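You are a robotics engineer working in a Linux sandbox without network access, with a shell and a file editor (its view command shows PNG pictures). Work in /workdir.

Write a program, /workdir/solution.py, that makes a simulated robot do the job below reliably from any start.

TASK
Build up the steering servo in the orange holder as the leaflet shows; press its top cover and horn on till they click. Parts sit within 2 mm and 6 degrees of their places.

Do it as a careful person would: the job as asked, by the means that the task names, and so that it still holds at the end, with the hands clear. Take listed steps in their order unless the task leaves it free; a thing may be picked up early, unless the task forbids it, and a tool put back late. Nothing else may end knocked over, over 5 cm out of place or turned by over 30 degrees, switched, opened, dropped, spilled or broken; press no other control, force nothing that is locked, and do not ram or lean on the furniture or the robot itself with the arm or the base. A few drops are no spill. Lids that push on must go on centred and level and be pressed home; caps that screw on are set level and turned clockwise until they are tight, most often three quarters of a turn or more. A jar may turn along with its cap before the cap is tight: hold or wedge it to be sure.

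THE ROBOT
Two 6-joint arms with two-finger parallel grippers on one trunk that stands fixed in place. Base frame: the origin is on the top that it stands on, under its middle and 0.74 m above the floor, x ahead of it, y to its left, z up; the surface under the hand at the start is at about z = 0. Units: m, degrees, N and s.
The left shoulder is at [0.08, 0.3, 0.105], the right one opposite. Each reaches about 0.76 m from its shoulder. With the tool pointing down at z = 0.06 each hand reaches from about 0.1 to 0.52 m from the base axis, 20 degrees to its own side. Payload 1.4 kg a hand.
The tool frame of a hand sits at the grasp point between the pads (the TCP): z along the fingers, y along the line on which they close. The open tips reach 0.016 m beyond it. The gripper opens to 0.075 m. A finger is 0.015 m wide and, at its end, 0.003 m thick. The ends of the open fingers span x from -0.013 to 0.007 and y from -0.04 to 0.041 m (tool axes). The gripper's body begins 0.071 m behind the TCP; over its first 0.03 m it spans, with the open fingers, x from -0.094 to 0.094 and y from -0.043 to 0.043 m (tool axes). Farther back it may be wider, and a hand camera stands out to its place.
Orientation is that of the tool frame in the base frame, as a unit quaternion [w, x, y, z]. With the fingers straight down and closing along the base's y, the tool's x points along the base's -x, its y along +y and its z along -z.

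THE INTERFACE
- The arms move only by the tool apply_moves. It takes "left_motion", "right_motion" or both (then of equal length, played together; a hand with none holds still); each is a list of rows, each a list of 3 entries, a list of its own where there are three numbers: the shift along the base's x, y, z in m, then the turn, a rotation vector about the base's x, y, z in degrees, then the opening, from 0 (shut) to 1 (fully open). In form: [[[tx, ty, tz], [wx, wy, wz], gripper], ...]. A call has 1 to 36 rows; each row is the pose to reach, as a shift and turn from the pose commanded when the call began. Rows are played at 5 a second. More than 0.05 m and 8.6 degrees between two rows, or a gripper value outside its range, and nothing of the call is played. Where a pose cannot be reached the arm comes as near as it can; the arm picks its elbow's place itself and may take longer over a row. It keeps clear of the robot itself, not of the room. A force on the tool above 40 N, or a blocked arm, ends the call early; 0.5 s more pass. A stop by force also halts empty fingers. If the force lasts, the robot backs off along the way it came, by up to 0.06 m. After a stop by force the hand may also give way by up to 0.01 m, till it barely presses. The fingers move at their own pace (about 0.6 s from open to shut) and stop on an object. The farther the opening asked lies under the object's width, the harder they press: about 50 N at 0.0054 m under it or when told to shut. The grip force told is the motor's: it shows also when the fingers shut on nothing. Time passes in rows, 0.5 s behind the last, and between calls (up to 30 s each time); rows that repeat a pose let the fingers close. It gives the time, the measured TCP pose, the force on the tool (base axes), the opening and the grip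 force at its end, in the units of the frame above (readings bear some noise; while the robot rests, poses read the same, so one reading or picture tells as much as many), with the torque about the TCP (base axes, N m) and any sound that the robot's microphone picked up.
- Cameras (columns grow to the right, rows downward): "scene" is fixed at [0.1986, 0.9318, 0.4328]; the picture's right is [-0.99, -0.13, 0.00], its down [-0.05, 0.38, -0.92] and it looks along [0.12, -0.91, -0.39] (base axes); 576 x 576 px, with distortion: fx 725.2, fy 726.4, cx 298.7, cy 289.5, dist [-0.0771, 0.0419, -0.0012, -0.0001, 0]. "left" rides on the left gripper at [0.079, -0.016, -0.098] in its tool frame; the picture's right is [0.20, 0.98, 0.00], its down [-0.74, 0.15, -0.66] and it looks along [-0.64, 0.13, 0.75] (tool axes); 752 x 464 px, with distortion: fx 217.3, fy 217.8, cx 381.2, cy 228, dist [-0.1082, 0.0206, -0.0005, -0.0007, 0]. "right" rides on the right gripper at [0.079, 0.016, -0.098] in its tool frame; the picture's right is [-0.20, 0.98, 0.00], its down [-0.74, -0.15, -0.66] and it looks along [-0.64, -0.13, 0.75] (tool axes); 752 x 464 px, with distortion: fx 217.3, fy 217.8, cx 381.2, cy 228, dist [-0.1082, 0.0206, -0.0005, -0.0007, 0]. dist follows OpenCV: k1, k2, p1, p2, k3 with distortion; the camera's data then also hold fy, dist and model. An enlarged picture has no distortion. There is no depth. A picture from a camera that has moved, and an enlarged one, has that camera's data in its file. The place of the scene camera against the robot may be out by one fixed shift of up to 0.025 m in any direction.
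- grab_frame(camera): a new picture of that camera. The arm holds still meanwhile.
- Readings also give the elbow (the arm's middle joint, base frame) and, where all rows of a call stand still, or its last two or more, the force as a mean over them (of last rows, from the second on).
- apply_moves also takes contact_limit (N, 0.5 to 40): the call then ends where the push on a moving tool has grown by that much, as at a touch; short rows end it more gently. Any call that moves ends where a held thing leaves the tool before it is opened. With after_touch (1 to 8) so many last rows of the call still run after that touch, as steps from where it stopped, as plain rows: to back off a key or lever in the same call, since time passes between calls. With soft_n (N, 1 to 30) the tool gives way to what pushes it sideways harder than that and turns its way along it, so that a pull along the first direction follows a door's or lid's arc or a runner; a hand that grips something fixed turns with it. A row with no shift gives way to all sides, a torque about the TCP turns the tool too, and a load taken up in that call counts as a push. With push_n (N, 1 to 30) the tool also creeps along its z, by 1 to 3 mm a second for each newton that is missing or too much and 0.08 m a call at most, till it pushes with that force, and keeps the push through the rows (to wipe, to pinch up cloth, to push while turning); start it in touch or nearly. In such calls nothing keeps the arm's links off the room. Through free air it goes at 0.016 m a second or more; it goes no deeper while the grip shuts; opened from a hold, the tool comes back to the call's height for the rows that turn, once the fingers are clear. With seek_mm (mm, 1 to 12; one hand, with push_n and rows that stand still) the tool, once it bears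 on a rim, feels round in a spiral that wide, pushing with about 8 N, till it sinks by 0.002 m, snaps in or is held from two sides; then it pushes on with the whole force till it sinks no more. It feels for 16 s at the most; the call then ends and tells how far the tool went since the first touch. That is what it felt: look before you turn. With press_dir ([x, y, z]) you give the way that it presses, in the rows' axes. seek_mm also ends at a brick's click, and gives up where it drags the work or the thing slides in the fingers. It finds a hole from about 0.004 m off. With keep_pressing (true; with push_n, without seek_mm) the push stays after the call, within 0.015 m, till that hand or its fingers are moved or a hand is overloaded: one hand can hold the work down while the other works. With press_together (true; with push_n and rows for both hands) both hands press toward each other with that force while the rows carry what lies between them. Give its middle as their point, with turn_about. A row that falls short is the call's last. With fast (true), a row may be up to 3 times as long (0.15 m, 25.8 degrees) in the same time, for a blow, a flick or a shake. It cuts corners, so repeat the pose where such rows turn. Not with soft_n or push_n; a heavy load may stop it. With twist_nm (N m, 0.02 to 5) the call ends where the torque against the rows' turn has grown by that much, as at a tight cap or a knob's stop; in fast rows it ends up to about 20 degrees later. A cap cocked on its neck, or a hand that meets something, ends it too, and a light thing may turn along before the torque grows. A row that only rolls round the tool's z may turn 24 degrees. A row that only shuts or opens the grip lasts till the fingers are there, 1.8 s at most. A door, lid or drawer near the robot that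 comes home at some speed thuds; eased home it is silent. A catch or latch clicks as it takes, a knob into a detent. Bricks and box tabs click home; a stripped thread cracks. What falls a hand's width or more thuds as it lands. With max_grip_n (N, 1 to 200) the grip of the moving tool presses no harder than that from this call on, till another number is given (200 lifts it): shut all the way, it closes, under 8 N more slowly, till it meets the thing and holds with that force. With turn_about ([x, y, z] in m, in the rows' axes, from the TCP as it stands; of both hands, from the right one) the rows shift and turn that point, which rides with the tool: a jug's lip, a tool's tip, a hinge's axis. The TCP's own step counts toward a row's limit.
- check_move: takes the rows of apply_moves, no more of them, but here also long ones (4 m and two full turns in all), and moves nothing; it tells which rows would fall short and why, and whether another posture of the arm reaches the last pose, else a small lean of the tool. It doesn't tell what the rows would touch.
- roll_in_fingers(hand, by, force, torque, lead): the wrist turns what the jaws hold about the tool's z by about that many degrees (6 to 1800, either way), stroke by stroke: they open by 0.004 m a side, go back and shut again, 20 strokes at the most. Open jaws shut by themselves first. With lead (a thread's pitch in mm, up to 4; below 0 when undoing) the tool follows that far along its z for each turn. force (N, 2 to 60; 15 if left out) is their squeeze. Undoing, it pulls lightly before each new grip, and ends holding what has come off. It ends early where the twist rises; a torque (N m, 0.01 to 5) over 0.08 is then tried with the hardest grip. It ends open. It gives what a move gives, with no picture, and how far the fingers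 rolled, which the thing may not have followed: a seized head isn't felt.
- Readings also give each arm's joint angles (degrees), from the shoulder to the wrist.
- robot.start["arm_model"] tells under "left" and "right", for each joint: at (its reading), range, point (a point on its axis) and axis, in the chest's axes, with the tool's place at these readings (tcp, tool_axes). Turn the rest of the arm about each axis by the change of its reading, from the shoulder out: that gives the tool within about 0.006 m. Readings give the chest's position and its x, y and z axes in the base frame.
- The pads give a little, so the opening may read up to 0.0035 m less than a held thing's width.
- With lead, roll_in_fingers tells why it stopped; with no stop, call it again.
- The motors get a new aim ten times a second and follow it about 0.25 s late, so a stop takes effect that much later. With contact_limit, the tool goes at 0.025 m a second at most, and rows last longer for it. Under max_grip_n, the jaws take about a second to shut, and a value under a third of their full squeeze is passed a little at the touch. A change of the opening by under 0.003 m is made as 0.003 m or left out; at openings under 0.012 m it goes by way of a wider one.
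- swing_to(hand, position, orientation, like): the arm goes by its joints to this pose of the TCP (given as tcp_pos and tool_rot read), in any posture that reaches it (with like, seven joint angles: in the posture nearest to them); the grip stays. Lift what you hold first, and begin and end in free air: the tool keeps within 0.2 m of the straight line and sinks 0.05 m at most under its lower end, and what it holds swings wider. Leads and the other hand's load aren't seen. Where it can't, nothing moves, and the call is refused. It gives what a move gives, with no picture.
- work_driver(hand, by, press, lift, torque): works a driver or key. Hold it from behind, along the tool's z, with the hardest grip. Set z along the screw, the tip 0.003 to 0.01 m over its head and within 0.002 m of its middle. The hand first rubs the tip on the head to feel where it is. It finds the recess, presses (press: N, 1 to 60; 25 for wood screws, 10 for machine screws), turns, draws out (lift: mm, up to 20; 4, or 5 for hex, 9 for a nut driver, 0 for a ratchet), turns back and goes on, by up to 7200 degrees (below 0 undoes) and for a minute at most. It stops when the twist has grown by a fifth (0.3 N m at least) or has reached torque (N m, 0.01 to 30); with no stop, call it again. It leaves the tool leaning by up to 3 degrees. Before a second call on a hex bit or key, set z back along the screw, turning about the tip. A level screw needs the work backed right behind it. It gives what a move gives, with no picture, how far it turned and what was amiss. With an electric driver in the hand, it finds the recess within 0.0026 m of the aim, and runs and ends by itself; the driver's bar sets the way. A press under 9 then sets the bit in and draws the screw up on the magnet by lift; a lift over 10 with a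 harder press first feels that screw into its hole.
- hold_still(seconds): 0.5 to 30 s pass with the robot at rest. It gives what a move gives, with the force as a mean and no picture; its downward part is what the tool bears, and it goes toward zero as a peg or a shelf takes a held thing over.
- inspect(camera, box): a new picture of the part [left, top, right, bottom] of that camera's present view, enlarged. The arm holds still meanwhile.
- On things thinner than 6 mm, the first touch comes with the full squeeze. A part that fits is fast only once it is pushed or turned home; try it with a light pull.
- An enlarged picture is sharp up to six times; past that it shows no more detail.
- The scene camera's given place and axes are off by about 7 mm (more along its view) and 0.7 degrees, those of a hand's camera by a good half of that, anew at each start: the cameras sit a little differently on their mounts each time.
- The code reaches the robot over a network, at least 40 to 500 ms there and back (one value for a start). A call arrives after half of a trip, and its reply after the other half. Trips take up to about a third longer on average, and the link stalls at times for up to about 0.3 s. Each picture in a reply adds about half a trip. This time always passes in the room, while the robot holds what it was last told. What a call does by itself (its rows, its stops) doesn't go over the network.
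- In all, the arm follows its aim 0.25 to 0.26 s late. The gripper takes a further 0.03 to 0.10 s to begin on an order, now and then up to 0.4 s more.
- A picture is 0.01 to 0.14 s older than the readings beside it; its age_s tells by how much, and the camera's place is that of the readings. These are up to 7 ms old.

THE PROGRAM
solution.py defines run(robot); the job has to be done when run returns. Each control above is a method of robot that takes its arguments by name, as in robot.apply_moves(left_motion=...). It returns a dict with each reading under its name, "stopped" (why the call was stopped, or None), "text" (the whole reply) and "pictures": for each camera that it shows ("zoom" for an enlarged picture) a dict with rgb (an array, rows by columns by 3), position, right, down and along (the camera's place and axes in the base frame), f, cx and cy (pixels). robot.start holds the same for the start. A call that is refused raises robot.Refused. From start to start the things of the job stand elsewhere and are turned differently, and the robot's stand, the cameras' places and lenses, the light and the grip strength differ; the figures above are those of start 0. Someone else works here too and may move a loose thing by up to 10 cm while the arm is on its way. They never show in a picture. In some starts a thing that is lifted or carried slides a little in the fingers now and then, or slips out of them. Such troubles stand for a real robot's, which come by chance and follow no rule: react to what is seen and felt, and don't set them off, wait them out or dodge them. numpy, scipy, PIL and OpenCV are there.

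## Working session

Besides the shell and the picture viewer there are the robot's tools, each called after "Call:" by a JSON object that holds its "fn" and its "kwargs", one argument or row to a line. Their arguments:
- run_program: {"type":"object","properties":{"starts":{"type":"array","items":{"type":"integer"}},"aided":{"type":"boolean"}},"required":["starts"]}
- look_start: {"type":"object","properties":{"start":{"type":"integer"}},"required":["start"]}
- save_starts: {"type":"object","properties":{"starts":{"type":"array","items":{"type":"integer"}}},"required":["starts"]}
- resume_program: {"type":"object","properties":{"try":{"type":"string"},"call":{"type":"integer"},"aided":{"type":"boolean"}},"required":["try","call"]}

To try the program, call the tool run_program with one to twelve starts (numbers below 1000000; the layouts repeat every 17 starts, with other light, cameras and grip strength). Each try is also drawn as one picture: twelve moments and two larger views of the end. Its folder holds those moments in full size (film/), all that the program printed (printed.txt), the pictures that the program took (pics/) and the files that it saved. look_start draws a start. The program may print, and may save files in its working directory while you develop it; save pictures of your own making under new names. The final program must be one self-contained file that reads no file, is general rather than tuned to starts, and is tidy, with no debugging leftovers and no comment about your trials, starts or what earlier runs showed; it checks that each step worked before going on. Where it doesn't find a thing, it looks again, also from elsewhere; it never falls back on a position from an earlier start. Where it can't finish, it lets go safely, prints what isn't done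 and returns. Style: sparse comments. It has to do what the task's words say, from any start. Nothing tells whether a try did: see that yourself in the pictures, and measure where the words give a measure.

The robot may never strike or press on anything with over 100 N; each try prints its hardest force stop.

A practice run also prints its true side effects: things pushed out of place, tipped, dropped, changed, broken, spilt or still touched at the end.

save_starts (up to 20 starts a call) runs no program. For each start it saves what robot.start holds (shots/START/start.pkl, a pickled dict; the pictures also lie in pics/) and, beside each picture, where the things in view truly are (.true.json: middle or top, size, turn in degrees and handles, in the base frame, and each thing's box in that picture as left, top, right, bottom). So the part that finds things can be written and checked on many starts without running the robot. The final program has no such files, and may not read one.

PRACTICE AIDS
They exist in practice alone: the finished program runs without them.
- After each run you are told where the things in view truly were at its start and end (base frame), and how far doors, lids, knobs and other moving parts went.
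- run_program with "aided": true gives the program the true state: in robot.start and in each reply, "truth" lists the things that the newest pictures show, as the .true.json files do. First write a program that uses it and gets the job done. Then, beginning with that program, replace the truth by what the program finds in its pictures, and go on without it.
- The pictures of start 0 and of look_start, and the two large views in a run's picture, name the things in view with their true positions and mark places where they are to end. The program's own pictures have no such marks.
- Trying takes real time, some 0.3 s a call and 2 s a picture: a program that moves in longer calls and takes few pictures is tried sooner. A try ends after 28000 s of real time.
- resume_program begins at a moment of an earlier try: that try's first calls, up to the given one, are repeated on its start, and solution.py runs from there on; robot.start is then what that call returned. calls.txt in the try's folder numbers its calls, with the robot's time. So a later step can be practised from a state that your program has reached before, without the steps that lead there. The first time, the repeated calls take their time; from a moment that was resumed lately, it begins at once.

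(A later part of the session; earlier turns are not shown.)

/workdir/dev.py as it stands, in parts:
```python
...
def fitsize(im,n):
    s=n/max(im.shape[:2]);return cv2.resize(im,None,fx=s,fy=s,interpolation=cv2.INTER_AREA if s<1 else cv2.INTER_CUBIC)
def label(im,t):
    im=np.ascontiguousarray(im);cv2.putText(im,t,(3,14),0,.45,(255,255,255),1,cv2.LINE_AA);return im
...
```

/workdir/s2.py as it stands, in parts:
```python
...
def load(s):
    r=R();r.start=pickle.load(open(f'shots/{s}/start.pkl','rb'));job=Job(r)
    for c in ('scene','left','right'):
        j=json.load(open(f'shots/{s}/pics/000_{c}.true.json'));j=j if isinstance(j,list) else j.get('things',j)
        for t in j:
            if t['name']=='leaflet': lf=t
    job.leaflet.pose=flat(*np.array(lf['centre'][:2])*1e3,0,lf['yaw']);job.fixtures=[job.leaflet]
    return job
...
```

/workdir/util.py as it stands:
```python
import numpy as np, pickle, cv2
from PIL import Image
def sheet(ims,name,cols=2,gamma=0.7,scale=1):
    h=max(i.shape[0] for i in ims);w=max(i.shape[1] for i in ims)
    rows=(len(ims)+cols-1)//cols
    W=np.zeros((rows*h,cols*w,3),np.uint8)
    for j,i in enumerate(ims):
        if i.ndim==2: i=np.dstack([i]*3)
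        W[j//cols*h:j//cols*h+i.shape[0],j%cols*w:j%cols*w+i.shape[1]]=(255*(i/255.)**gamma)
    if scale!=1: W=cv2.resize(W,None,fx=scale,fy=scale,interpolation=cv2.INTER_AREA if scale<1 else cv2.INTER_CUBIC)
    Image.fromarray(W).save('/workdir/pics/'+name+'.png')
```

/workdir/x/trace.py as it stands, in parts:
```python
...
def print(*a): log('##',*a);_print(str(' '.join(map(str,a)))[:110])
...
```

```bash
cd /workdir && sed -n 1050,1635p solution.py
```

```text
                    arm.grip = FULL_GAP
                    self.travel(arm, T)
                    yield arm
                    break

    def overlook(self, arm, T, thing, share):
        """A pose at cruising height over T, drawn back till this share of a thing and its surroundings is in the picture."""
        back, points = -rot([0, 0, azimuth(arm, T[:3, 3])])[:, 0], carry(thing.pose, 1.2 * thing.points)
        above, *behind = (column(arm, shifted(T, back * d))[-1] for d in (0, 25, 50, 75))
        free = [P for P in behind if self.comfort(arm, P, arm.grip, lift=0) > 0]
        return max([above] + free, key=lambda P: min(arm.sees(P, points), share))

    def measure(self, arm, thing, guess, reach, turns, hiding=()):
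        """Fits a thing's outlines in an enlarged picture, less what these solids hide; None if they do not fit."""
        if not arm.sees(arm.pose, carry(guess, thing.points)):
            return None
        shot = arm.zoom(carry(inv(arm.pose) @ guess, thing.points), reach + 3)
        shot.hidden += [shot.hull(inv(arm.camera), P)[1] for P in hiding]
        slant = 0.3 + 3 * np.sqrt(np.trace(arm.cov[:6, :6]) / np.sum(Arm.SPREAD[:6] ** 2))
        fit = match(shot, [inv(arm.camera) @ guess], thing.model, reach, turns, slant)
        lean = tilt(inv(guess) @ arm.camera @ fit.T)
        whole = fit.share.get('body', 1) > 0.5  # the cover's ring alone fits at any heading
        return fit if whole and fit.quality > 0.55 and fit.count >= 25 and lean < 2 + 2 * slant and thing.tinged(fit) else None

    def sight(self, arm, thing, guess=None, reach=4.0, turns=(0,), doubt=LOOSE):
        """Looks closely for a thing near a pose; a good fit places the thing and corrects the arm."""
        if thing.tumbled:
            return self.track(arm, thing, reach + 2)
        guess = thing.pose if guess is None else guess
        hiding = [carry(part.pose, P) for part in self.fitted for P in part.solids] if thing is self.holder else ()
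        fit = self.measure(arm, thing, guess, reach, turns, hiding)
        if fit and self.taken(thing, arm.camera @ fit.T):
            return None
        if fit:
            place = thing.pose if doubt is FIXED else level(arm.camera @ fit.T, guess[2, 3])
            thing.pose = level(arm.correct(fit, thing.size, place, doubt), guess[2, 3])
            arm.oriented |= thing is self.holder
            for part in self.parts:
                if part.pegged and thing is self.block:
                    part.pose = self.home(part)
        return fit

    def screened(self, view, p):
        """Whether a point lies in or behind something that stands on the bench for good."""
        ray = np.linspace(view.camera[:3, 3], p, 60)
        return any(thing.pose is not None and thing.distance(ray) < 0 for thing in self.fixtures)

    def taken(self, part, pose):
        """Whether a part seen here would rather be another one."""
        return part in self.parts and any(other is not part and other.pose is not None and abs(other.across - part.across) < 2
                                          and (np.abs(other.pose[:3, 3] - pose[:3, 3]) < (8, 8, 4 if other in self.fitted else 40)).all()
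                                          for other in self.parts)

    def spot(self, view, thing, doubt=LOOSE):
        """Looks closely at what could be the thing, standing upright, in a wide picture."""
        for guess in view.guesses(thing)[:3]:
            if self.screened(view, guess[:3, 3]) or self.taken(thing, guess):
                continue
            if doubt is FIXED:
                guess = flat(*guess[:3, 3], heading(thing.pose))
            elif thing in self.parts:
                guess = raised(guess, self.support(guess[:3, 3]))
            turns = thing.turns if thing in self.parts else np.arange(-8, 9, 4)
            if self.sight(view.arm, thing, guess, 20, turns, doubt):
                return True
        return False

    def locate(self, arm, thing, doubt=LOOSE):
        """Finds a thing from where the arm is: near its known place, else anywhere in view."""
        fit = self.sight(arm, thing, None, 25 if arm.oriented else 50, (-4, 0, 4), doubt)
        return fit or not thing.tumbled and self.spot(View(arm), thing, doubt)

    def orient(self, arm, p):
        """Corrects the arm by the holder and the block, if they are near a point."""
        for thing, doubt, reach in ((self.holder, FIXED, 260), (self.block, LOOSE, 150)):
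            if thing.pose is not None and norm(thing.pose[:2, 3] - p[:2]) < reach and arm.sees(arm.pose, carry(thing.pose, thing.points)):
                self.locate(arm, thing, doubt)

    def seated(self, arm, part, seat):
        """Counts a part as fitted if it is seen to sit on its seat."""
        top = part.seat[1] + part.points[:, 2].max()
        shaft = [carry(self.case.pose, drum(4.3, top, part.mouth, OUTPUT_PIN))] if DECK + 25 < top < part.mouth > DECK + 30 else []
        thing = Thing(part.name, case_model(RIM - FLOOR + 1), part.solids) if part is self.case else part
        fit = self.measure(arm, thing, seat, 6, part.turns if part.period < 45 else (0,), shaft)
        if not fit or part is self.case and fit.quality < 0.75:
            return False
        seen = arm.camera @ fit.T
        ray = seen[:3, 3] - arm.camera[:3, 3]
        miss, ray = seen[:3, 3] - seat[:3, 3], ray / norm(ray)
        across = miss - ray * (miss[:2] @ ray[:2]) / (ray[:2] @ ray[:2] + 0.05)
        if norm(across[:2]) > 2 or not -4.5 < across[2] < 2.5 or miss[2] > 1.5 + 100 / part.size:
            return False
        part.pose = level(seen, FLOOR) if part is self.case else seat
        self.fitted.append(part)
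        return True

    def peek(self, arm, part, p):
        """A coarse picture of a spot, less the other loose parts, with its camera."""
        shot, T = arm.zoom(carry(inv(arm.pose), [p]), part.size / 2 + 28), inv(arm.camera)
        for other in self.parts:
            if other is not part and other.pose is not None and other not in self.fitted and norm(other.pose[:2, 3] - p[:2]) < 70:
                shot.hidden += [shot.hull(T @ other.pose, P)[1] for P in other.solids]
        return shot.shrunk(min(1, part.detail * norm(carry(T, p)) / shot.f[0])), arm.camera

    def track(self, arm, part, reach):
        """Looks closely for a part that lies askew."""
        shot, camera = self.peek(arm, part, carry(part.pose, part.middle))
        fit = match(shot, [inv(camera) @ part.pose], part.rough, reach, slant=4)
        if fit.quality > 0.5 and fit.count >= 15:
            part.pose = arm.correct(fit, 5, part.pose, (2, 2, 2, 4, 4, 4))
            return fit

    def examine(self, part, p):
        """What is seen of a part near a point from three sides."""
        looks = []
        for arm in self.lookouts(p, (0, 80, -80), LEANS[2:] + LEANS[:2], part):
            self.orient(arm, p)
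            looks.append(self.peek(arm, part, p))
        return recognise(part, looks, recognise(part, looks, p, 20).place, 5) if looks else Finding(0, 0, p, None)

    def lay(self, part, finding):
        """The pose of a part that was found, made level and put on what lies under it if it nearly is."""
        R = finding.pose[:3, :3]
        if not part.period and tilt(R) > 90:
            R = R @ rot([180, 0, 0])
        if tilt(R) < 9:
            R = rot([0, 0, heading(R)])
        pose = frame(R, finding.place - R @ part.middle)
        over = part.bottom(pose) - self.support(finding.place)
        return raised(pose, -over if over < 7 else 0)

    def comb(self, arm, part, near, count):
        """Looks near a point for a lost part: on its seat, on its peg and at so many of the spots where the mat is hidden."""
        self.orient(arm, near)
        if not part.clicks and norm(self.seat(part)[:2, 3] - near[:2]) < 40 and self.seated(arm, part, self.seat(part)):
            return True
        if part.peg and norm(self.home(part)[:2, 3] - near[:2]) < 40 and self.sight(arm, part, self.home(part), 4, part.turns, NEAR):
            part.pegged = True
            return True
        view, spots = View(arm), near + sorted(grid(range(-280, 281, 28), range(-280, 281, 28), [0]), key=norm)
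        spots[:, 2] = [self.support(p) + part.middle[2] for p in spots]
        spots = spots[view.cover(spots, grid(range(-12, 13, 3), range(-12, 13, 3), [0])) > 0.05]
        spots = itertools.islice((p for p in spots if not self.screened(view, p)), count)
        findings = [recognise(part, [self.peek(arm, part, p)], p, 20) for p in spots]
        findings = [f for f in findings if f.quality > 0.45 and f.merit > (20 if count < 30 else 9) and not self.taken(part, f.pose)]
        for _ in range(3):
            if not findings:
                break
            best = max(findings, key=lambda f: f.merit)
            findings = [f for f in findings if norm(f.place[:2] - best.place[:2]) > 15]
            found = self.examine(part, best.place)
            if found.quality > 0.54 and found.merit > (27 if count < 50 else 20) and not self.taken(part, found.pose):
                part.pose = self.lay(part, found)
                return True
        return False

    def chase(self, part, views):
        """Looks for a part wherever these views show something unknown, of about its size, alone on the mat."""
        spots = []
        for view in views:
            for p, _ in view.patches([('other', part.middle, part.size)]):
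                known = self.screened(view, p) or any(thing.distance(p[None]) < 25 for thing in self.things)
                alone = view.cover(p[None], ring(part.size + 12, 0))[0] < 0.05
                if alone and not known and all(norm(p - other) > 50 for other in spots):
                    spots.append(p)
        spots.sort(key=lambda p: norm(p - part.last))
        return any(self.comb(arm, part, p, 50) for p in spots[:5] for arm in self.lookouts(p, [0]))

    def search(self, things):
        """Looks for those that are missing, round where they were and then all over the bench."""
        for thing in things:
            if thing.pose is None and thing.last is not None:
                for arm, count in zip(self.lookouts(thing.last, (0, 75, -75)), (14, 40, 70)):
                    if self.comb(arm, thing, thing.last, count) if thing in self.parts else self.spot(View(arm), thing):
                        break
        missing, seen = [thing for thing in things if thing.pose is None], []
        for view in self.views() if missing else ():
            seen.append(view)
            missing = [thing for thing in missing if not self.spot(view, thing)]
            if not missing:
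                break
        missing = [thing for thing in missing if thing.last is None or thing not in self.parts or not self.chase(thing, seen)]
        if missing:
            raise Trouble('cannot find the ' + ', the '.join(thing.name for thing in missing))

    def draw_in(self, arm):
        """Takes a hand outward and back to its perch, as it may stand close behind the leaflet with a wall just ahead."""
        direction, reach = arm.joints(arm.read)[0], norm(arm.pose[:2, 3] - arm.base)
        step = [-0.7 * max(reach - 200, 0), 55 * self.outward(arm) * (abs(direction) < 30), 0]
        arm.grip, q = FULL_GAP, arm.solve(shifted(arm.pose, rot([0, 0, direction]) @ step))
        arm.follow([q, arm.solve(self.perch(arm, q[0]))])

    def survey(self):
        """Finds the holder, the block, the leaflet and the parts that lie loose."""
        while self.unmoved:
            self.draw_in(self.unmoved.pop(0))
        seen = []
        for view in self.views():
            seen.append(view)
            for thing in (self.holder, self.block):
                if thing.pose is None:
                    self.spot(view, thing)
            if len(seen) >= 5 and self.holder.pose is not None:
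                break
        self.leaflet.pose = agreement(seen, self.leaflet, grid(range(250, 851, 15), range(-510, 511, 15), [0]), np.arange(-180, 1, 5))[1]
        self.adjust_leaflet(seen)
        self.search([self.holder, self.block] + [part for part in self.parts if not part.peg])
        self.adjust_leaflet(seen + [View(self.read_holder())])

    def adjust_leaflet(self, views):
        T, near = self.leaflet.pose, range(-30, 31, 3)
        self.leaflet.pose = agreement(views, self.leaflet, T[:3, 3] + grid(near, near, [0]), heading(T) + np.arange(-8, 9))[1]

    def read_holder(self):
        """Turns the holder's x toward OUTPUT: its lettering is then on the side of -y. Gives the arm that read it."""
        for arm in self.lookouts(self.holder.pose[:3, 3], (60, -60, 90, -90, 0)):
            fit = self.locate(arm, self.holder) and self.sight(arm, self.holder)
            if fit:
                ink = [self.ink(fit, side) for side in (-1, 1)]
                if max(ink) > 0.06 and min(ink) < max(ink) / 3:
                    self.holder.pose = self.holder.pose @ flat(0, 0, 0, 0 if ink[0] > ink[1] else 180)
                    return arm
        raise Trouble('cannot read the holder')

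    def ink(self, fit, side):
        uv = fit.shot.project(fit.T, grid(np.arange(-35, 35, 0.25), side * np.arange(27, 35, 0.25), [FLOOR]))
        strip = sample(fit.shot.ch, uv.reshape(280, -1, 2))[..., 0]
        marks = cv2.morphologyEx(strip, cv2.MORPH_BLACKHAT, np.ones((9, 9))) > 0.15
        return np.mean(marks.ravel() & fit.shot.shows(uv))


# ---------------------------------------------------------------- the job

PAD = np.array([2.0, 0.0, 13.0])
PROBES = ((0, 0), (0, 0), (-1, 0), (1, 0), (-2, 0), (2, 0), (0, 0.8), (0, -0.8), (-3, 0), (3, 0))
BACK_LEANS, STEEP_LEANS = (-8, -16, -24), range(-36, 45, 8)
GEAR_PROPPED = 136  # the tilt of a gear that rests on its rim and its hub, halfway from upside down
TRIES = 12

Grasp = collections.namedtuple('Grasp', 'rating arm width gap yaw lean')


def righting(held, rest=0):
    """The lean of the hand that brings the tilt of its load nearest to rest, and the tilt that it then has."""
    leans = range(STEEP_LEANS[0], STEEP_LEANS[-1] + 1, 2)
    return min(((lean, tilt(hand((0, 0, 0), 0, lean) @ held)) for lean in leans), key=lambda o: abs(o[1] - rest))


class Job(Bench):

    def grasp(self, part, pose, yaw, lean):
        """The tool pose that holds a part lying at this pose, with the fingertips off what is under it."""
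        T = hand(carry(pose, (0, 0, part.height)), yaw, lean) @ frame(None, -PAD)
        floor = part.bottom(pose) - (6 if part.pegged else 0)
        return raised(T, max(floor - carry(T, finger_points(0))[:, 2].min(), -2 if tilt(pose) > 4 else 0))

    def access(self, arm, part, pose, width, yaw, lean):
        """The margin of a grasp, less if the camera cannot watch it, and the fingers' gap, which is narrow in a tight place."""
        T, floor, gap = self.grasp(part, pose, yaw, lean), part.bottom(pose), min(width + 14, FULL_GAP)
        spare = [part] + (self.fitted if floor > DECK - 3 else [])
        margin = self.comfort(arm, T, gap, spare, floor)
< truncated lines 262-278 >
...older] + self.fitted, lift=part.stroke + 18)
            options.append((margin - 0.02 * abs(wrap(a + facing, 180)) - 0.5 * (abs(wrap(a + facing)) > 90), pose))
        return max(options, key=lambda o: o[0])

    def rate(self, arm, part, pose, width, yaws, lean):
        """The best of these grasps. Below zero the part cannot go straight to its seat."""
        ahead = azimuth(arm, pose[:3, 3])
        options = [(*self.access(arm, part, pose, width, a, lean), a) for a in yaws]
        take, gap, yaw = max((margin - 0.005 * abs(wrap(a - ahead)), gap, a) for margin, gap, a in options)
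        held = inv(self.grasp(part, pose, yaw, lean)) @ pose
        if take <= -10:
            rating = take - 400
        elif tilt(pose) > 4:
            last_lean, left = righting(held)
            rating = 4 * min(take, 3) - 100 - 0.5 * left - 0.05 * abs(lean - last_lean) - 0.02 * abs(lean)
        else:
            put = self.best_seating(arm, part, held, width)[0]
            rating = take - 200 if take <= 0 else take - 100 if put <= 1 else 20 + min(take, put) + 0.1 * (take + put)
            rating -= 0.2 * abs(lean) + 3 * (lean < 0) + 3 * (width == LENGTH)
        failures = sum(g.arm is arm and abs(wrap(g.yaw - yaw)) < 20 and abs(g.lean - lean) < 10 for g in part.tried)
        return Grasp(rating - (arm is not self.arms[0]) - 6 * failures, arm, width, gap, yaw, lean)

    def plan(self, part, pose):
        grasps = []
        for arm, width, lean in itertools.product(self.arms, part.widths(pose), STEEP_LEANS if tilt(pose) > 4 else LEANS + BACK_LEANS):
            square = part.yaw(pose, width)
            yaws = azimuth(arm, pose[:3, 3]) + np.arange(-105, 106, 15) if square is None else (square, square + 180)
            for choice in [yaws] if square is None and tilt(pose) <= 4 else zip(yaws):
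                grasps.append(self.rate(arm, part, pose, width, choice, lean))
        return max(grasps, key=lambda g: g.rating)

    def approach(self, part):
        """Brings an open hand over a part, and follows if that has been moved."""
        earlier = part.tried
        for _ in range(5):
            part.tried = earlier
            rating, arm, part.width, gap, yaw, lean = grasp = self.plan(part, part.pose)
            part.tried = earlier + [grasp]
            if rating < -390:
                part.lose(part.pose)
                raise Trouble(f'the {part.name} is out of reach')
            self.prepare(arm)
            arm.grip, before, base = gap, part.pose, self.block if part.pegged else part
            self.travel(arm, self.overlook(arm, self.grasp(part, part.pose, yaw, lean), base, 0.5 + 0.15 * len(earlier)))
            if part.tumbled:
                self.orient(arm, part.pose[:3, 3])
            if not self.locate(arm, base):
                base.lose(base.pose)
                raise Trouble(f'the {base.name} is not where it was')
            moved = twist(inv(before) @ part.pose)
            if norm(moved[:3]) < 8 and (norm(moved[3:]) < 5 or not part.boxy):
                break
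        return grasp

    def touch_down(self, arm, way):
        """Goes down till the hand bears lightly, by this way at the most."""
        firm, lowest = max(arm.lag, 1.5) + 3, arm.pose[2, 3] - way
        while arm.lag < firm and arm.pose[2, 3] > lowest:
            arm.step((0, 0, -2), pace=2)

    def surround(self, arm, part, yaw, lean):
        """Gets the fingers round a part, looking at it after each step. Close to what it lies on, they go the last bit by feel."""
        goal = self.grasp(part, part.pose, yaw, lean)
        by_feel = 4 * (not part.pegged and carry(goal, finger_points(0))[:, 2].min() < part.bottom(part.pose) + 2)
        arm.line(raised(goal, 34 if part.tumbled else 22), pace=20)
        for attempt in range(9):
            turns = part.turns if part.period < 45 and not attempt else (0,)
            if not self.sight(arm, part, turns=turns, doubt=NEAR) and not self.sight(arm, part, None, 9, part.turns, NEAR):
                if not (part.tumbled and attempt) and self.in_sight(arm, arm.pose, carry(part.pose, part.middle), part):
                    part.lose(part.pose)
                    raise Trouble(f'the {part.name} is not where it was')
            if part.yaw(part.pose, part.width) is not None:
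                yaw += wrap(part.yaw(part.pose, part.width) - yaw, 180)
            goal = raised(self.grasp(part, part.pose, yaw, lean), by_feel)
            miss = twist(inv(goal) @ arm.pose)
            if (np.abs(miss[:3] - [0, 0, 0.3]) < np.array([1.5, 0.8, 1.0]) + (0.25 if part.tumbled else 0.1) * attempt).all():
                return self.touch_down(arm, 1.5 * by_feel)
            if arm.lag > 12:
                break
            d, turn = arm.toward(goal)
            arm.step(d + [0, 0, 0 if attempt else arm.lag], turn)
        part.lose(part.pose)
        raise Trouble(f'cannot get the fingers round the {part.name}')

    def take(self, part):
        _, arm, _, gap, yaw, lean = self.approach(part)
        self.surround(arm, part, yaw, lean)
        arm.set_gap(0, 2 if part.give and not part.pegged else part.force)
        if part.tumbled and arm.gap > 4 + part.give:
            part.width = min(arm.gap + 1, part.width + 3)
        if not -1.6 - part.give < arm.gap + 1 - part.width < 1.6:
            arm.set_gap(gap)
            part.lose(part.pose)
            raise Trouble(f'the fingers missed the {part.name}')
        stood = inv(arm.pose) @ part.pose
        off_middle = carry(stood, (0, 0, part.height))[1]
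        part.held, part.pegged, arm.load, arm.clicked = shifted(stood, (0, -off_middle, 0)), False, part, False
        arm.step((0, 0, 14), pace=4)
        return arm

    def check_load(self, arm):
        """Sees how the part sits in the fingers."""
        part, arm.load = arm.load, None
        shot = arm.zoom(carry(part.held, part.points), 6)
        arm.load, model = part, part.gripped(arm.gap)
        fit = match(shot, [inv(arm.mount) @ part.held], model, 3, slant=3)
        if fit.quality < 0.7:
            grip = frame(None, PAD)
            tipped = [inv(arm.mount) @ grip @ frame(rot(v)) @ inv(grip) @ part.held
                      for v in grid((0, -10, 10) if part.width < 30 else [0], range(-24, 25, 8), [0])]
            other = match(shot, tipped, model, 8, part.turns if part.period <= 45 else (0,), 4)
            fit = other if other.quality > fit.quality + 0.08 else fit
        if fit.quality > 0.5:
            part.held = arm.mount @ fit.T
        return fit

    def gauge(self, arm, seat):
        """How far the load is from its seat."""
        if not self.sight(arm, self.holder, doubt=FIXED) and not self.locate(arm, self.holder, FIXED):
            raise Trouble('cannot make out the holder')
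        return (arm.pose @ arm.load.held)[:3, 3] - seat[:3, 3]

    def bring(self, arm, seat):
        """Takes the load to just above its guide."""
        part = arm.load
        self.ferry(arm, raised(seat, part.stroke + 20) @ inv(part.held))
        if not self.locate(arm, self.holder, FIXED):
            raise Trouble('cannot make out the holder')
        if part.period < 45:
            seat = flat(*seat[:3, 3], heading(arm.pose @ part.held))
        return seat

    def line_up(self, arm, seat):
        """Centres the load 3 mm over its guide."""
        part = arm.load
        hover = raised(seat, part.stroke + 3)
        for attempt in range(12):
            miss = self.gauge(arm, hover)
            if attempt and norm(miss[:2]) < 0.4 + 0.07 * attempt and -2 < miss[2] < 3:
                return
            d, turn = arm.toward(hover @ inv(part.held))
            arm.swoop(d * (1 if norm(miss) > 3 else 0.8 if attempt < 3 else 0.5), turn)
        raise Trouble(f'cannot line up the {part.name}')

    def lower(self, arm, seat):
        """Lowers the load till it, or the fingertips, bear lightly; False if it is stopped short."""
        part, free = arm.load, arm.lag
        arm.step((0, 0, -10), pace=2)
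        for _ in range(20):
            miss, push = self.gauge(arm, seat), arm.lag - free
            if miss[2] < 1.2 or part.clicks and arm.clicked:
                return True
            if push > 4.5:
                self.check_load(arm)
                tips = max(-carry(inv(part.held), finger_points(0))[:, 2].min(), 0)
                return (arm.pose @ part.held)[2, 3] - seat[2, 3] < max(tips + 3.5, 0 if part.clicks else 0.4 * part.stroke)
            sink = min(7, miss[2] + 4) - max(push, 0) + 1.5 * (push > 2.5)
            arm.step(np.r_[-miss[:2] * (1 if norm(miss[:2]) > 1 else 0.5), -sink], pace=2)
        return False

    def insert(self, arm, seat):
        """Threads the load on. The camera is least sure along its view, so a new try starts a little along that."""
        part = arm.load
        for probe in PROBES:
            self.check_load(arm)
            target = shifted(seat, rot([0, 0, heading(arm.pose @ frame(DOWN))]) @ np.r_[probe, 0])
            self.line_up(arm, target)
            if self.lower(arm, target):
                return True
            arm.step((0, 0, seat[2, 3] + part.stroke + 6 - (arm.pose @ part.held)[2, 3] + arm.lag), pace=5)
        return False

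    def press(self, arm):
        """Pushes the load down in small steps, keeping the hand from tipping, till it clicks."""
        touch, upright = arm.moved(), arm.pose
        for most in (22, 30):
            while not arm.clicked and arm.force[2] < most and arm.lag < 1.8 * most:
                arm.step((0, 0, -3), arm.toward(upright)[1] * 0.7, pace=1.5)
            arm.line(touch, pace=4)
            if arm.clicked:
                return True
        return False

    def release(self, arm):
        arm.load = None
        if arm.lag > 2:
            arm.step((0, 0, arm.lag - 1.5), pace=5)
        arm.set_gap(arm.gap + 8)
        arm.step((0, 0, 25), pace=8)

    def check_seat(self, arm, part, seat):
        """Sees that a part that was let go sits on its seat."""
        for _ in range(3):
            if not self.sight(arm, self.holder, doubt=FIXED):
                self.locate(arm, self.holder, FIXED)
            if self.seated(arm, part, seat):
                return
            arm.grip = FULL_GAP
            arm.step((0, 0, 12))
        part.lose(seat)
        raise Trouble(f'the {part.name} is not down on its seat')

    def free_spots(self, arm):
        """Poses on the bare mat at which the load can be set down as upright as may be, those between the arms first."""
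        part = arm.load
        lean, left = righting(part.held)
        if left > 85 and part.period < 45:
            lean = righting(part.held, GEAR_PROPPED)[0]
        things = [thing for thing in self.things if thing is not part]
        spots = [p for p in grid(range(160, 461, 30), range(-300, 301, 30), [0]) if min(t.distance(p[None]) for t in things) > 60]
        for p in sorted(spots, key=lambda p: norm(p - [260, 0, 0])):
            poses = [hand((0, 0, 0), yaw, lean) @ part.held for yaw in range(0, 360, 30)]
            poses = [shifted(T, p - [*carry(T, part.middle)[:2], part.bottom(T)]) for T in poses]
            clear = max(-carry(poses[0] @ inv(part.held), finger_points(0))[:, 2].min(), 0)
            margins = [self.comfort(arm, raised(T, clear) @ inv(part.held), part.width + 7, [part]) for T in poses]
            for i in np.argsort(margins)[::-1][:12 if part.boxy and not part.tumbled else 1]:
                if margins[i] > (-1 if part.tumbled else 4):
                    yield poses[i]

    def set_down(self, arm, spots):
        """Puts the load down at the first of these spots that is seen to be bare."""
        part, covered = arm.load, []
        for pose in itertools.islice((T for T in spots if all(norm(T[:2, 3] - p) > 35 for p in covered)), 8):
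            goal = pose @ inv(part.held)
            self.travel(arm, column(arm, goal)[-1])
            if View(arm).cover(pose[None, :3, 3] * [1, 1, 0], np.r_[ring(20, 0), ring(45, 0)])[0] < 0.1:
                self.orient(arm, pose[:3, 3])
                arm.line(raised(goal, 18), pace=15)
                self.touch_down(arm, 40)
                if part.tumbled:
                    part.lose(pose)
                else:
                    part.pose = level(pose, 0)
                self.release(arm)
                return
            covered.append(pose[:2, 3])
        raise Trouble(f'there is no room for the {part.name}')

    def mount(self, part):
        """Fits a part; False if it was only set down for a better grasp."""
        arm = next((arm for arm in self.arms if arm.load is part), None)
        if not arm:
            self.search([self.block] * part.pegged + [part])
            if part in self.fitted:
                return True
            arm = self.take(part)
        if part.tumbled:
            self.set_down(arm, self.free_spots(arm))
            return False
        margin, seat = self.best_seating(arm, part, part.held, part.width)
        if margin > -1:
            seat = self.bring(arm, seat)
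            if self.insert(arm, seat) and (not part.clicks or self.press(arm)):
                part.pose = seat
                if part.clicks:
                    self.fitted.append(part)
                self.release(arm)
                if not part.clicks:
                    self.check_seat(arm, part, seat)
                return True
            print(f'the {part.name} does not go home')
        self.set_down(arm, (pose for least, most in ((25, 40), (5, 200)) for pose in itertools.islice(self.free_spots(arm), most)
                            if self.plan(part, level(pose, 0))[0] > least))
        return False

    def back_off(self):
        for arm in self.arms:
            if arm.dropped:
                arm.load.lose(arm.pose @ arm.load.held)
                arm.load = None
            if not arm.load and not arm.grip:
                arm.set_gap(arm.gap + 8)
            self.rise(arm)

    def insist(self, step, *arguments):
        for attempt in range(TRIES):
            try:
                if attempt:
                    self.back_off()
                if step(*arguments) is not False:
                    return True
            except (Trouble, ValueError, cv2.error) as trouble:
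                print(trouble)
        return False

    def build(self):
        if self.insist(self.survey):
            for part in self.parts:
                if not self.insist(self.mount, part):
                    break

    def unload(self):
        self.back_off()
        for arm in self.arms:
            if arm.load:
                self.set_down(arm, self.free_spots(arm))

    def leave(self):
        self.insist(self.unload)
        for arm in self.arms:
            self.insist(self.park, arm)


def run(robot):
    job = Job(robot)
    job.build()
    job.leave()
    missing = [part.name for part in job.parts if part not in job.fitted]
    print('Not done: ' + ', '.join(missing) if missing else 'The servo is built.')
```

```bash
cd /workdir && ls runs | grep 053; ls runs/053_start110; cat runs/053_start110/printed.txt; ls runs/053_start110/pics | wc -l; cat dev.py
```

```text
053_start100
053_start102
053_start103
053_start110
053_start112
053_start113
053_start125
053_start140
053_start152
053_start162
calls.txt
film
film.png
pics
printed.txt
solution.py
The servo is built.
332
from lib import *
from util import *
import json,glob,pickle
np.set_printoptions(precision=2,suppress=True,linewidth=170)
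def loadpic(path):
    d=json.load(open(path[:-4]+'.json'));d['rgb']=np.array(Image.open(path).convert('RGB'));return d
def draw(shot,T,model,crop=True,S=1,im=None,gamma=.7):
    if im is None:
        im=(255*(shot.rgb/255.)**gamma).astype(np.uint8)
        im=cv2.resize(im,None,fx=S,fy=S,interpolation=cv2.INTER_CUBIC)
    outs=seek_edges(shot,T,model,3)
    for o in outs:
        for uv,off,w in zip(o['uv'],o['off'],o['w']):
            c=(0,255,255) if abs(off)<1.5 and w>.1 else (255,0,255)
            cv2.circle(im,tuple(np.round(((uv+.5)*S-.5)*16).astype(int).tolist()),12,c,-1,cv2.LINE_AA,4)
    for p in shot.hidden: cv2.polylines(im,[np.int32(np.clip(p*S,-5e3,5e3))],True,(255,255,0))
    if crop and outs:
        uv=np.concatenate([o['uv'] for o in outs])*S;a=np.maximum(uv.min(0)-15*S,0).astype(int);b=(uv.max(0)+15*S).astype(int)
        im=im[a[1]:b[1],a[0]:b[0]]
    return im
def fitsize(im,n):
    s=n/max(im.shape[:2]);return cv2.resize(im,None,fx=s,fy=s,interpolation=cv2.INTER_AREA if s<1 else cv2.INTER_CUBIC)
def label(im,t):
    im=np.ascontiguousarray(im);cv2.putText(im,t,(3,14),0,.45,(255,255,255),1,cv2.LINE_AA);return im
from scipy.spatial import cKDTree
def bundle(views,mk,dims,free,reaches=(6,4,3,2,2),sig=3,ps=(3,3,3,3,3,3)):
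    dims=dict(dims);d0=np.array([dims[k] for k in free]);Ts=[T for s,T in views];T0=list(Ts)
    for reach in reaches:
        n=len(free);Js=[];offs=[];ws=[];names=[]
        M=mk(dims);Ms=[mk({**dims,k:dims[k]+.01}) for k in free]
        for v,(s,_) in enumerate(views):
            T=Ts[v]
            for o in seek_edges(s,T,M,reach):
                k=M.index(o['piece']);P=M[k].P
                if M[k].loop: idx=cKDTree((P+np.roll(P,-1,0))/2).query(o['X'])[1];a,b,t=idx,(idx+1)%len(P),.5
                else:
                    i,_=s.hull(T,P);A=P[i];E=np.roll(A,-1,0)-A
                    tt=np.clip(((o['X'][:,None]-A)*E).sum(2)/((E*E).sum(1)+1e-12),0,1);j=norm(A+E*tt[...,None]-o['X'][:,None],axis=2).argmin(1)
                    a,b,t=i[j],np.roll(i,-1)[j],tt[np.arange(len(j)),j][:,None]
                J=np.zeros((len(o['X']),n+6*len(views)))
                for i,m in enumerate(Ms):
                    D=m[k].P-P;J[:,i]=((s.project(T,o['X']+D[a]*(1-t)+D[b]*t)-o['uv'])*o['N']).sum(1)/.01
                for i,d in enumerate(np.eye(6)*.01): J[:,n+6*v+i]=((s.project(nudge(T,d),o['X'])-o['uv'])*o['N']).sum(1)/.01
                Js.append(J);offs.append(o['off']);ws.append(o['w']);names+= [o['piece'].name or str(k)]*len(J)
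        J=np.concatenate(Js);off=np.concatenate(offs);w0=np.concatenate(ws);x=np.zeros(J.shape[1]);names=np.array(names)
        pr=np.r_[np.full(n,1/sig**2),np.tile(np.array(ps,float)**-2,len(views))];e=np.r_[np.array([dims[k] for k in free])-d0,np.concatenate([twist(inv(a)@b) for a,b in zip(T0,Ts)])]
        for c in np.geomspace(reach,max(reach/4,.6),8):
            w=w0/(1+((off-J@x)/c)**2)**2/c**2;H=J.T@(J*w[:,None])+np.diag(pr);x=np.linalg.solve(H,J.T@(w*off)-pr*e)
        for i,k in enumerate(free): dims[k]+=x[i]
        Ts=[nudge(T,x[n+6*v:n+6*v+6]) for v,T in enumerate(Ts)]
    sd=np.sqrt(np.diag(np.linalg.inv(H)))
    print(' '.join(f'{k}={dims[k]:.2f}({sd[i]:.2f})' for i,k in enumerate(free)))
    r=off-J@x
    print(' '.join(f'{k}:{np.mean((abs(r[names==k])<1.2)&(w0[names==k]>.1)):.2f}/{np.median(abs(r[names==k])):.2f}' for k in np.unique(names)))
    return dims,Ts
def loadfit(path):
    d=pickle.load(open(path,'rb'));s=Shot.__new__(Shot);s.__dict__.update(d['shot']);s.rgb=cv2.imdecode(d['png'],1)
    r, g, b = cv2.split(cv2.GaussianBlur(s.rgb.astype(np.float32), (0, 0), 0.7));t = r + g + b + 30
    s.ch = np.dstack([np.log(t), (r - g) / t, (g - b) / t]);d['shot']=s
    M=[]
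    for m in d['model']:
        p=Piece.__new__(Piece);p.glossy=False;p.__dict__.update(m);p.face=m.get('face',0 if m.get('hides') else 1);M.append(p)
    d['model']=M
    return d
def fits(paths,name='a',cols=3,n=450,gamma=.6,S=2):
    ims=[]
    for p in paths:
        d=loadfit(p);ims.append(label(fitsize(draw(d['shot'],d['fit'],d['model'],S=S,gamma=gamma),n),p.split('/')[1][4:]+' '+p[-8:-4]))
    sheet(ims,name,cols,1)
import re
def index(runs):
    """(path, part, kind, q) of every logged fit"""
    out=[]
    for d in sorted(sum((glob.glob(f'runs/{r}_start*') for r in runs),[])):
        part=None;L=open(d+'/log.txt').read().split('\n')
        for i,l in enumerate(L):
            if l.startswith('== plan'): part=l[8:].split(' (')[0]
            m=re.search(r' f(\d+) q=([\d.]+)',l)
            if not m or l.startswith('  !'): continue
            if l.startswith('    load'): name,kind=part,'held'
            else:
                name=re.match(r'  [lr] (.*?) (ok|NO)',l).group(1);kind='seated' if L[i+1].startswith('    set '+name) else 'free'
            out.append((f'{d}/f{int(m.group(1)):03d}.pkl',name,kind,float(m.group(2))))
    return out
```

```bash
cd /workdir && head -30 runs/053_start110/calls.txt | cut -c1-220; tail -12 runs/053_start110/calls.txt | cut -c1-220; ls runs/053_start110/pics | tail -8; ls runs/053_start110/film; cat util.py
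```

```text
1 2.4 s apply_moves
2 4.9 s apply_moves
3 6.4 s apply_moves
4 6.5 s inspect
5 6.9 s grab_frame
6 7.1 s inspect
7 7.7 s inspect
8 9.5 s apply_moves
9 9.6 s inspect
10 9.9 s grab_frame
11 11.7 s apply_moves
12 11.8 s grab_frame
13 13.6 s apply_moves
14 13.8 s grab_frame
15 17.9 s apply_moves
16 18.1 s grab_frame
17 26.4 s apply_moves
18 26.6 s grab_frame
19 26.8 s inspect
20 29.4 s apply_moves
21 29.5 s grab_frame
22 29.7 s inspect
23 30.8 s inspect
24 34.0 s apply_moves
25 34.2 s inspect
26 34.6 s inspect
27 34.9 s grab_frame
28 39.5 s apply_moves
29 39.6 s inspect
30 41.2 s apply_moves
348 422.0 s apply_moves
349 423.4 s apply_moves
350 424.9 s apply_moves
351 426.3 s apply_moves
352 427.8 s apply_moves
353 429.2 s apply_moves
354 431.2 s apply_moves
355 432.3 s apply_moves
356 433.9 s apply_moves
357 435.5 s apply_moves
358 437.0 s apply_moves
359 441.5 s apply_moves
380_zoom.json
380_zoom.png
382_zoom.json
382_zoom.png
384_zoom.json
384_zoom.png
386_zoom.json
386_zoom.png
00_0s.png
01_26s.png
02_51s.png
03_68s.png
04_94s.png
05_119s.png
06_152s.png
07_194s.png
08_245s.png
09_289s.png
10_358s.png
11_442s.png
import numpy as np, pickle, cv2
from PIL import Image
def sheet(ims,name,cols=2,gamma=0.7,scale=1):
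    h=max(i.shape[0] for i in ims);w=max(i.shape[1] for i in ims)
    rows=(len(ims)+cols-1)//cols
    W=np.zeros((rows*h,cols*w,3),np.uint8)
    for j,i in enumerate(ims):
        if i.ndim==2: i=np.dstack([i]*3)
        W[j//cols*h:j//cols*h+i.shape[0],j%cols*w:j%cols*w+i.shape[1]]=(255*(i/255.)**gamma)
    if scale!=1: W=cv2.resize(W,None,fx=scale,fy=scale,interpolation=cv2.INTER_AREA if scale<1 else cv2.INTER_CUBIC)
    Image.fromarray(W).save('/workdir/pics/'+name+'.png')
```

```bash
cd /workdir && cat > chk2.py <<'E'
from dev import *
import sys
def pic(f,t,n=250):
    im=np.array(Image.open(f).convert('RGB'));return label(fitsize((255*(im/255.)**.7).astype(np.uint8),n),t+' '+f.split('/')[-1][:3])
run=sys.argv[1];name=sys.argv[2];ims=[]
for s in sys.argv[3:]:
    d=f'{run}_start{s}';fs=sorted(glob.glob(f'runs/{d}/pics/*_zoom.png'),key=lambda f:int(f.split('/')[-1].split('_')[0]));st=[]
    for f in fs:
        im=cv2.imread(f);h,sa,v=cv2.split(cv2.cvtColor(cv2.resize(im,None,fx=.25,fy=.25),cv2.COLOR_BGR2HSV))
        j=json.load(open(f[:-4]+'.json'))
        st.append(((((h<6)|(h>172))&(sa>130)&(v>40)).mean(),((h>15)&(h<30)&(sa>110)&(v>40)).mean(),j['f'],*j['position']))
    st=np.array(st)
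    a=[i for i in range(len(fs)-1) if st[i,0]>.015 and st[i,2]>1150 and norm(st[i+1,3:]-st[i,3:])>.04]
    print(s,[fs[i][-12:-9] for i in a])
    ims+=[pic(fs[i],str(s),230) for i in (a[:7]+a[-1:]*7)[:7]]
sheet(ims,name,7,1)
E
python3 chk2.py 053 a 100 102 103 110 112 113 125 140 152 162
```

```text
100 ['113', '153', '188', '222', '258', '348']
102 ['105', '150', '189', '225', '261', '396']
103 ['121', '161', '198', '230', '268', '364']
110 ['135', '170', '201', '235', '277', '357']
112 ['129', '167', '199', '230', '264', '404']
113 ['111', '155', '193', '234', '283', '375']
125 ['028', '138', '182', '247', '284', '323', '470', '490', '578', '612']
140 ['140', '182', '217', '250', '289', '389']
152 ['125', '162', '197', '230', '268', '368']
162 ['128', '173', '220', '254', '293', '384']
```

View /workdir/pics/a.png

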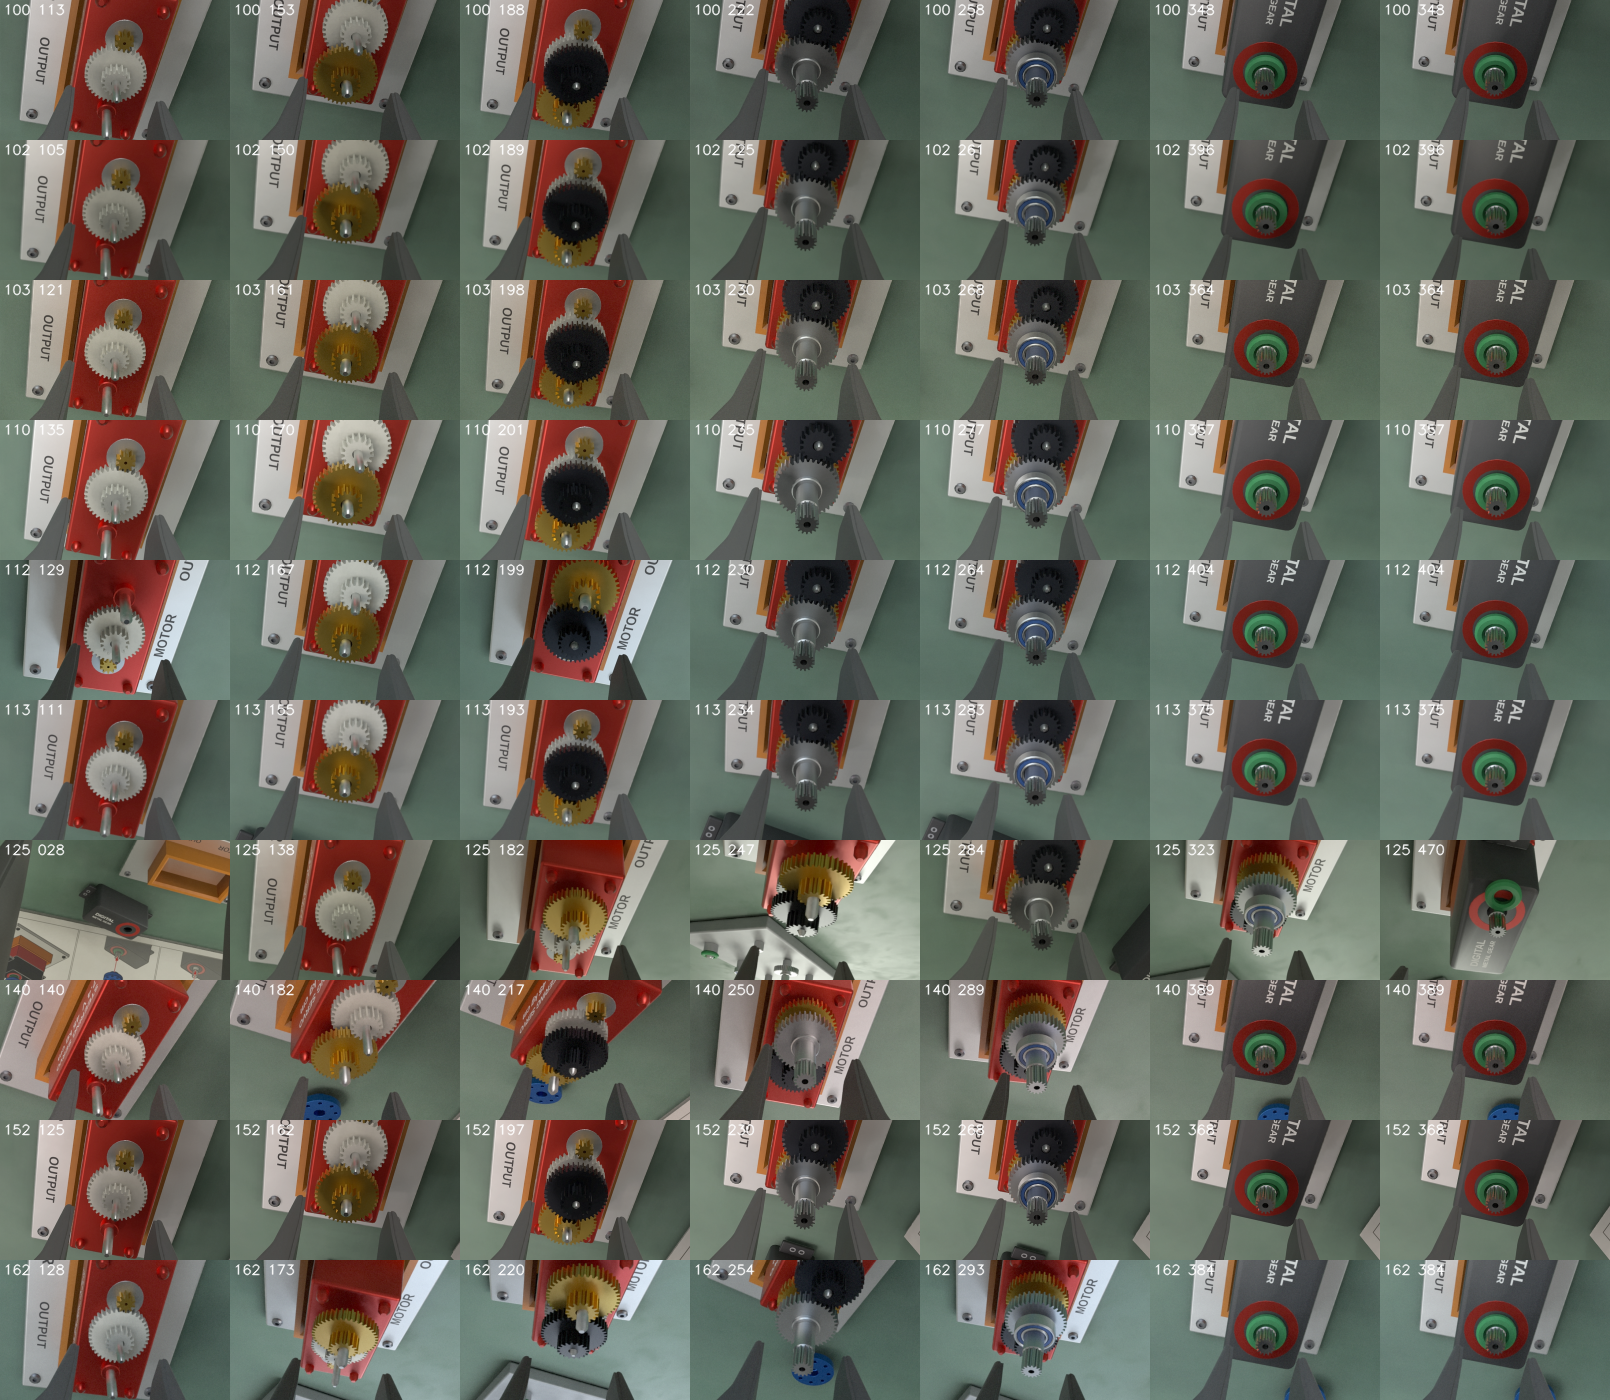

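```bash
cd /workdir && python3 k1.py 053_start125 425 640 4 a; cat runs/053_start125/printed.txt
```

```text
cannot get the fingers round the black gear
the dust seal is not down on its seat
The servo is built.
```

View /workdir/pics/a.png

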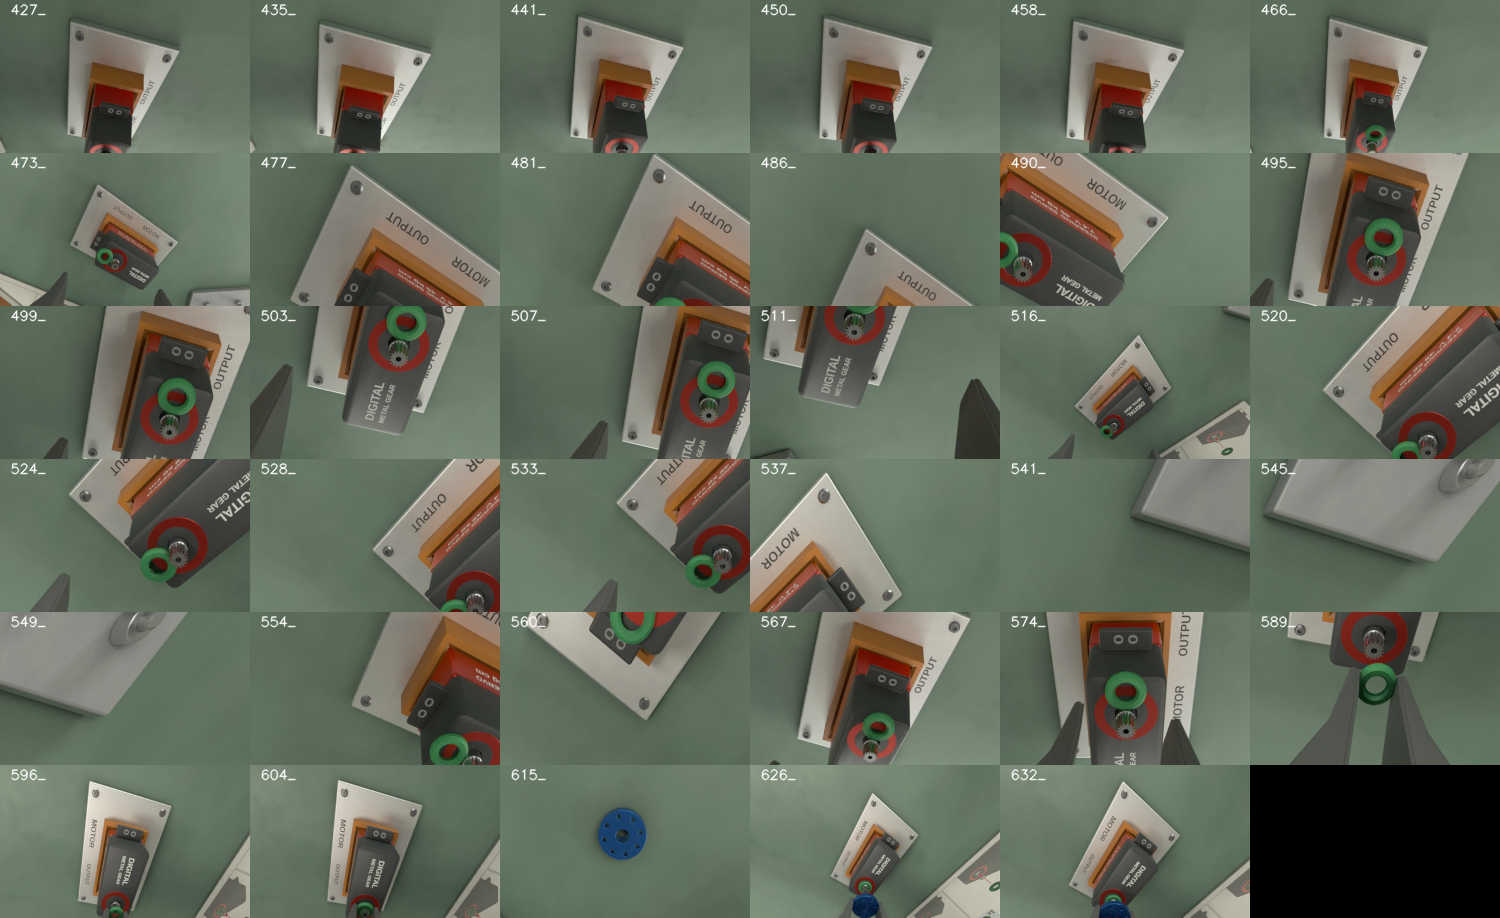

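```bash
cd /workdir && python3 k1.py 053_start125 396 470 1 a; python3 k1.py 053_start125 586 640 1 b
```

```text
(no output)
```

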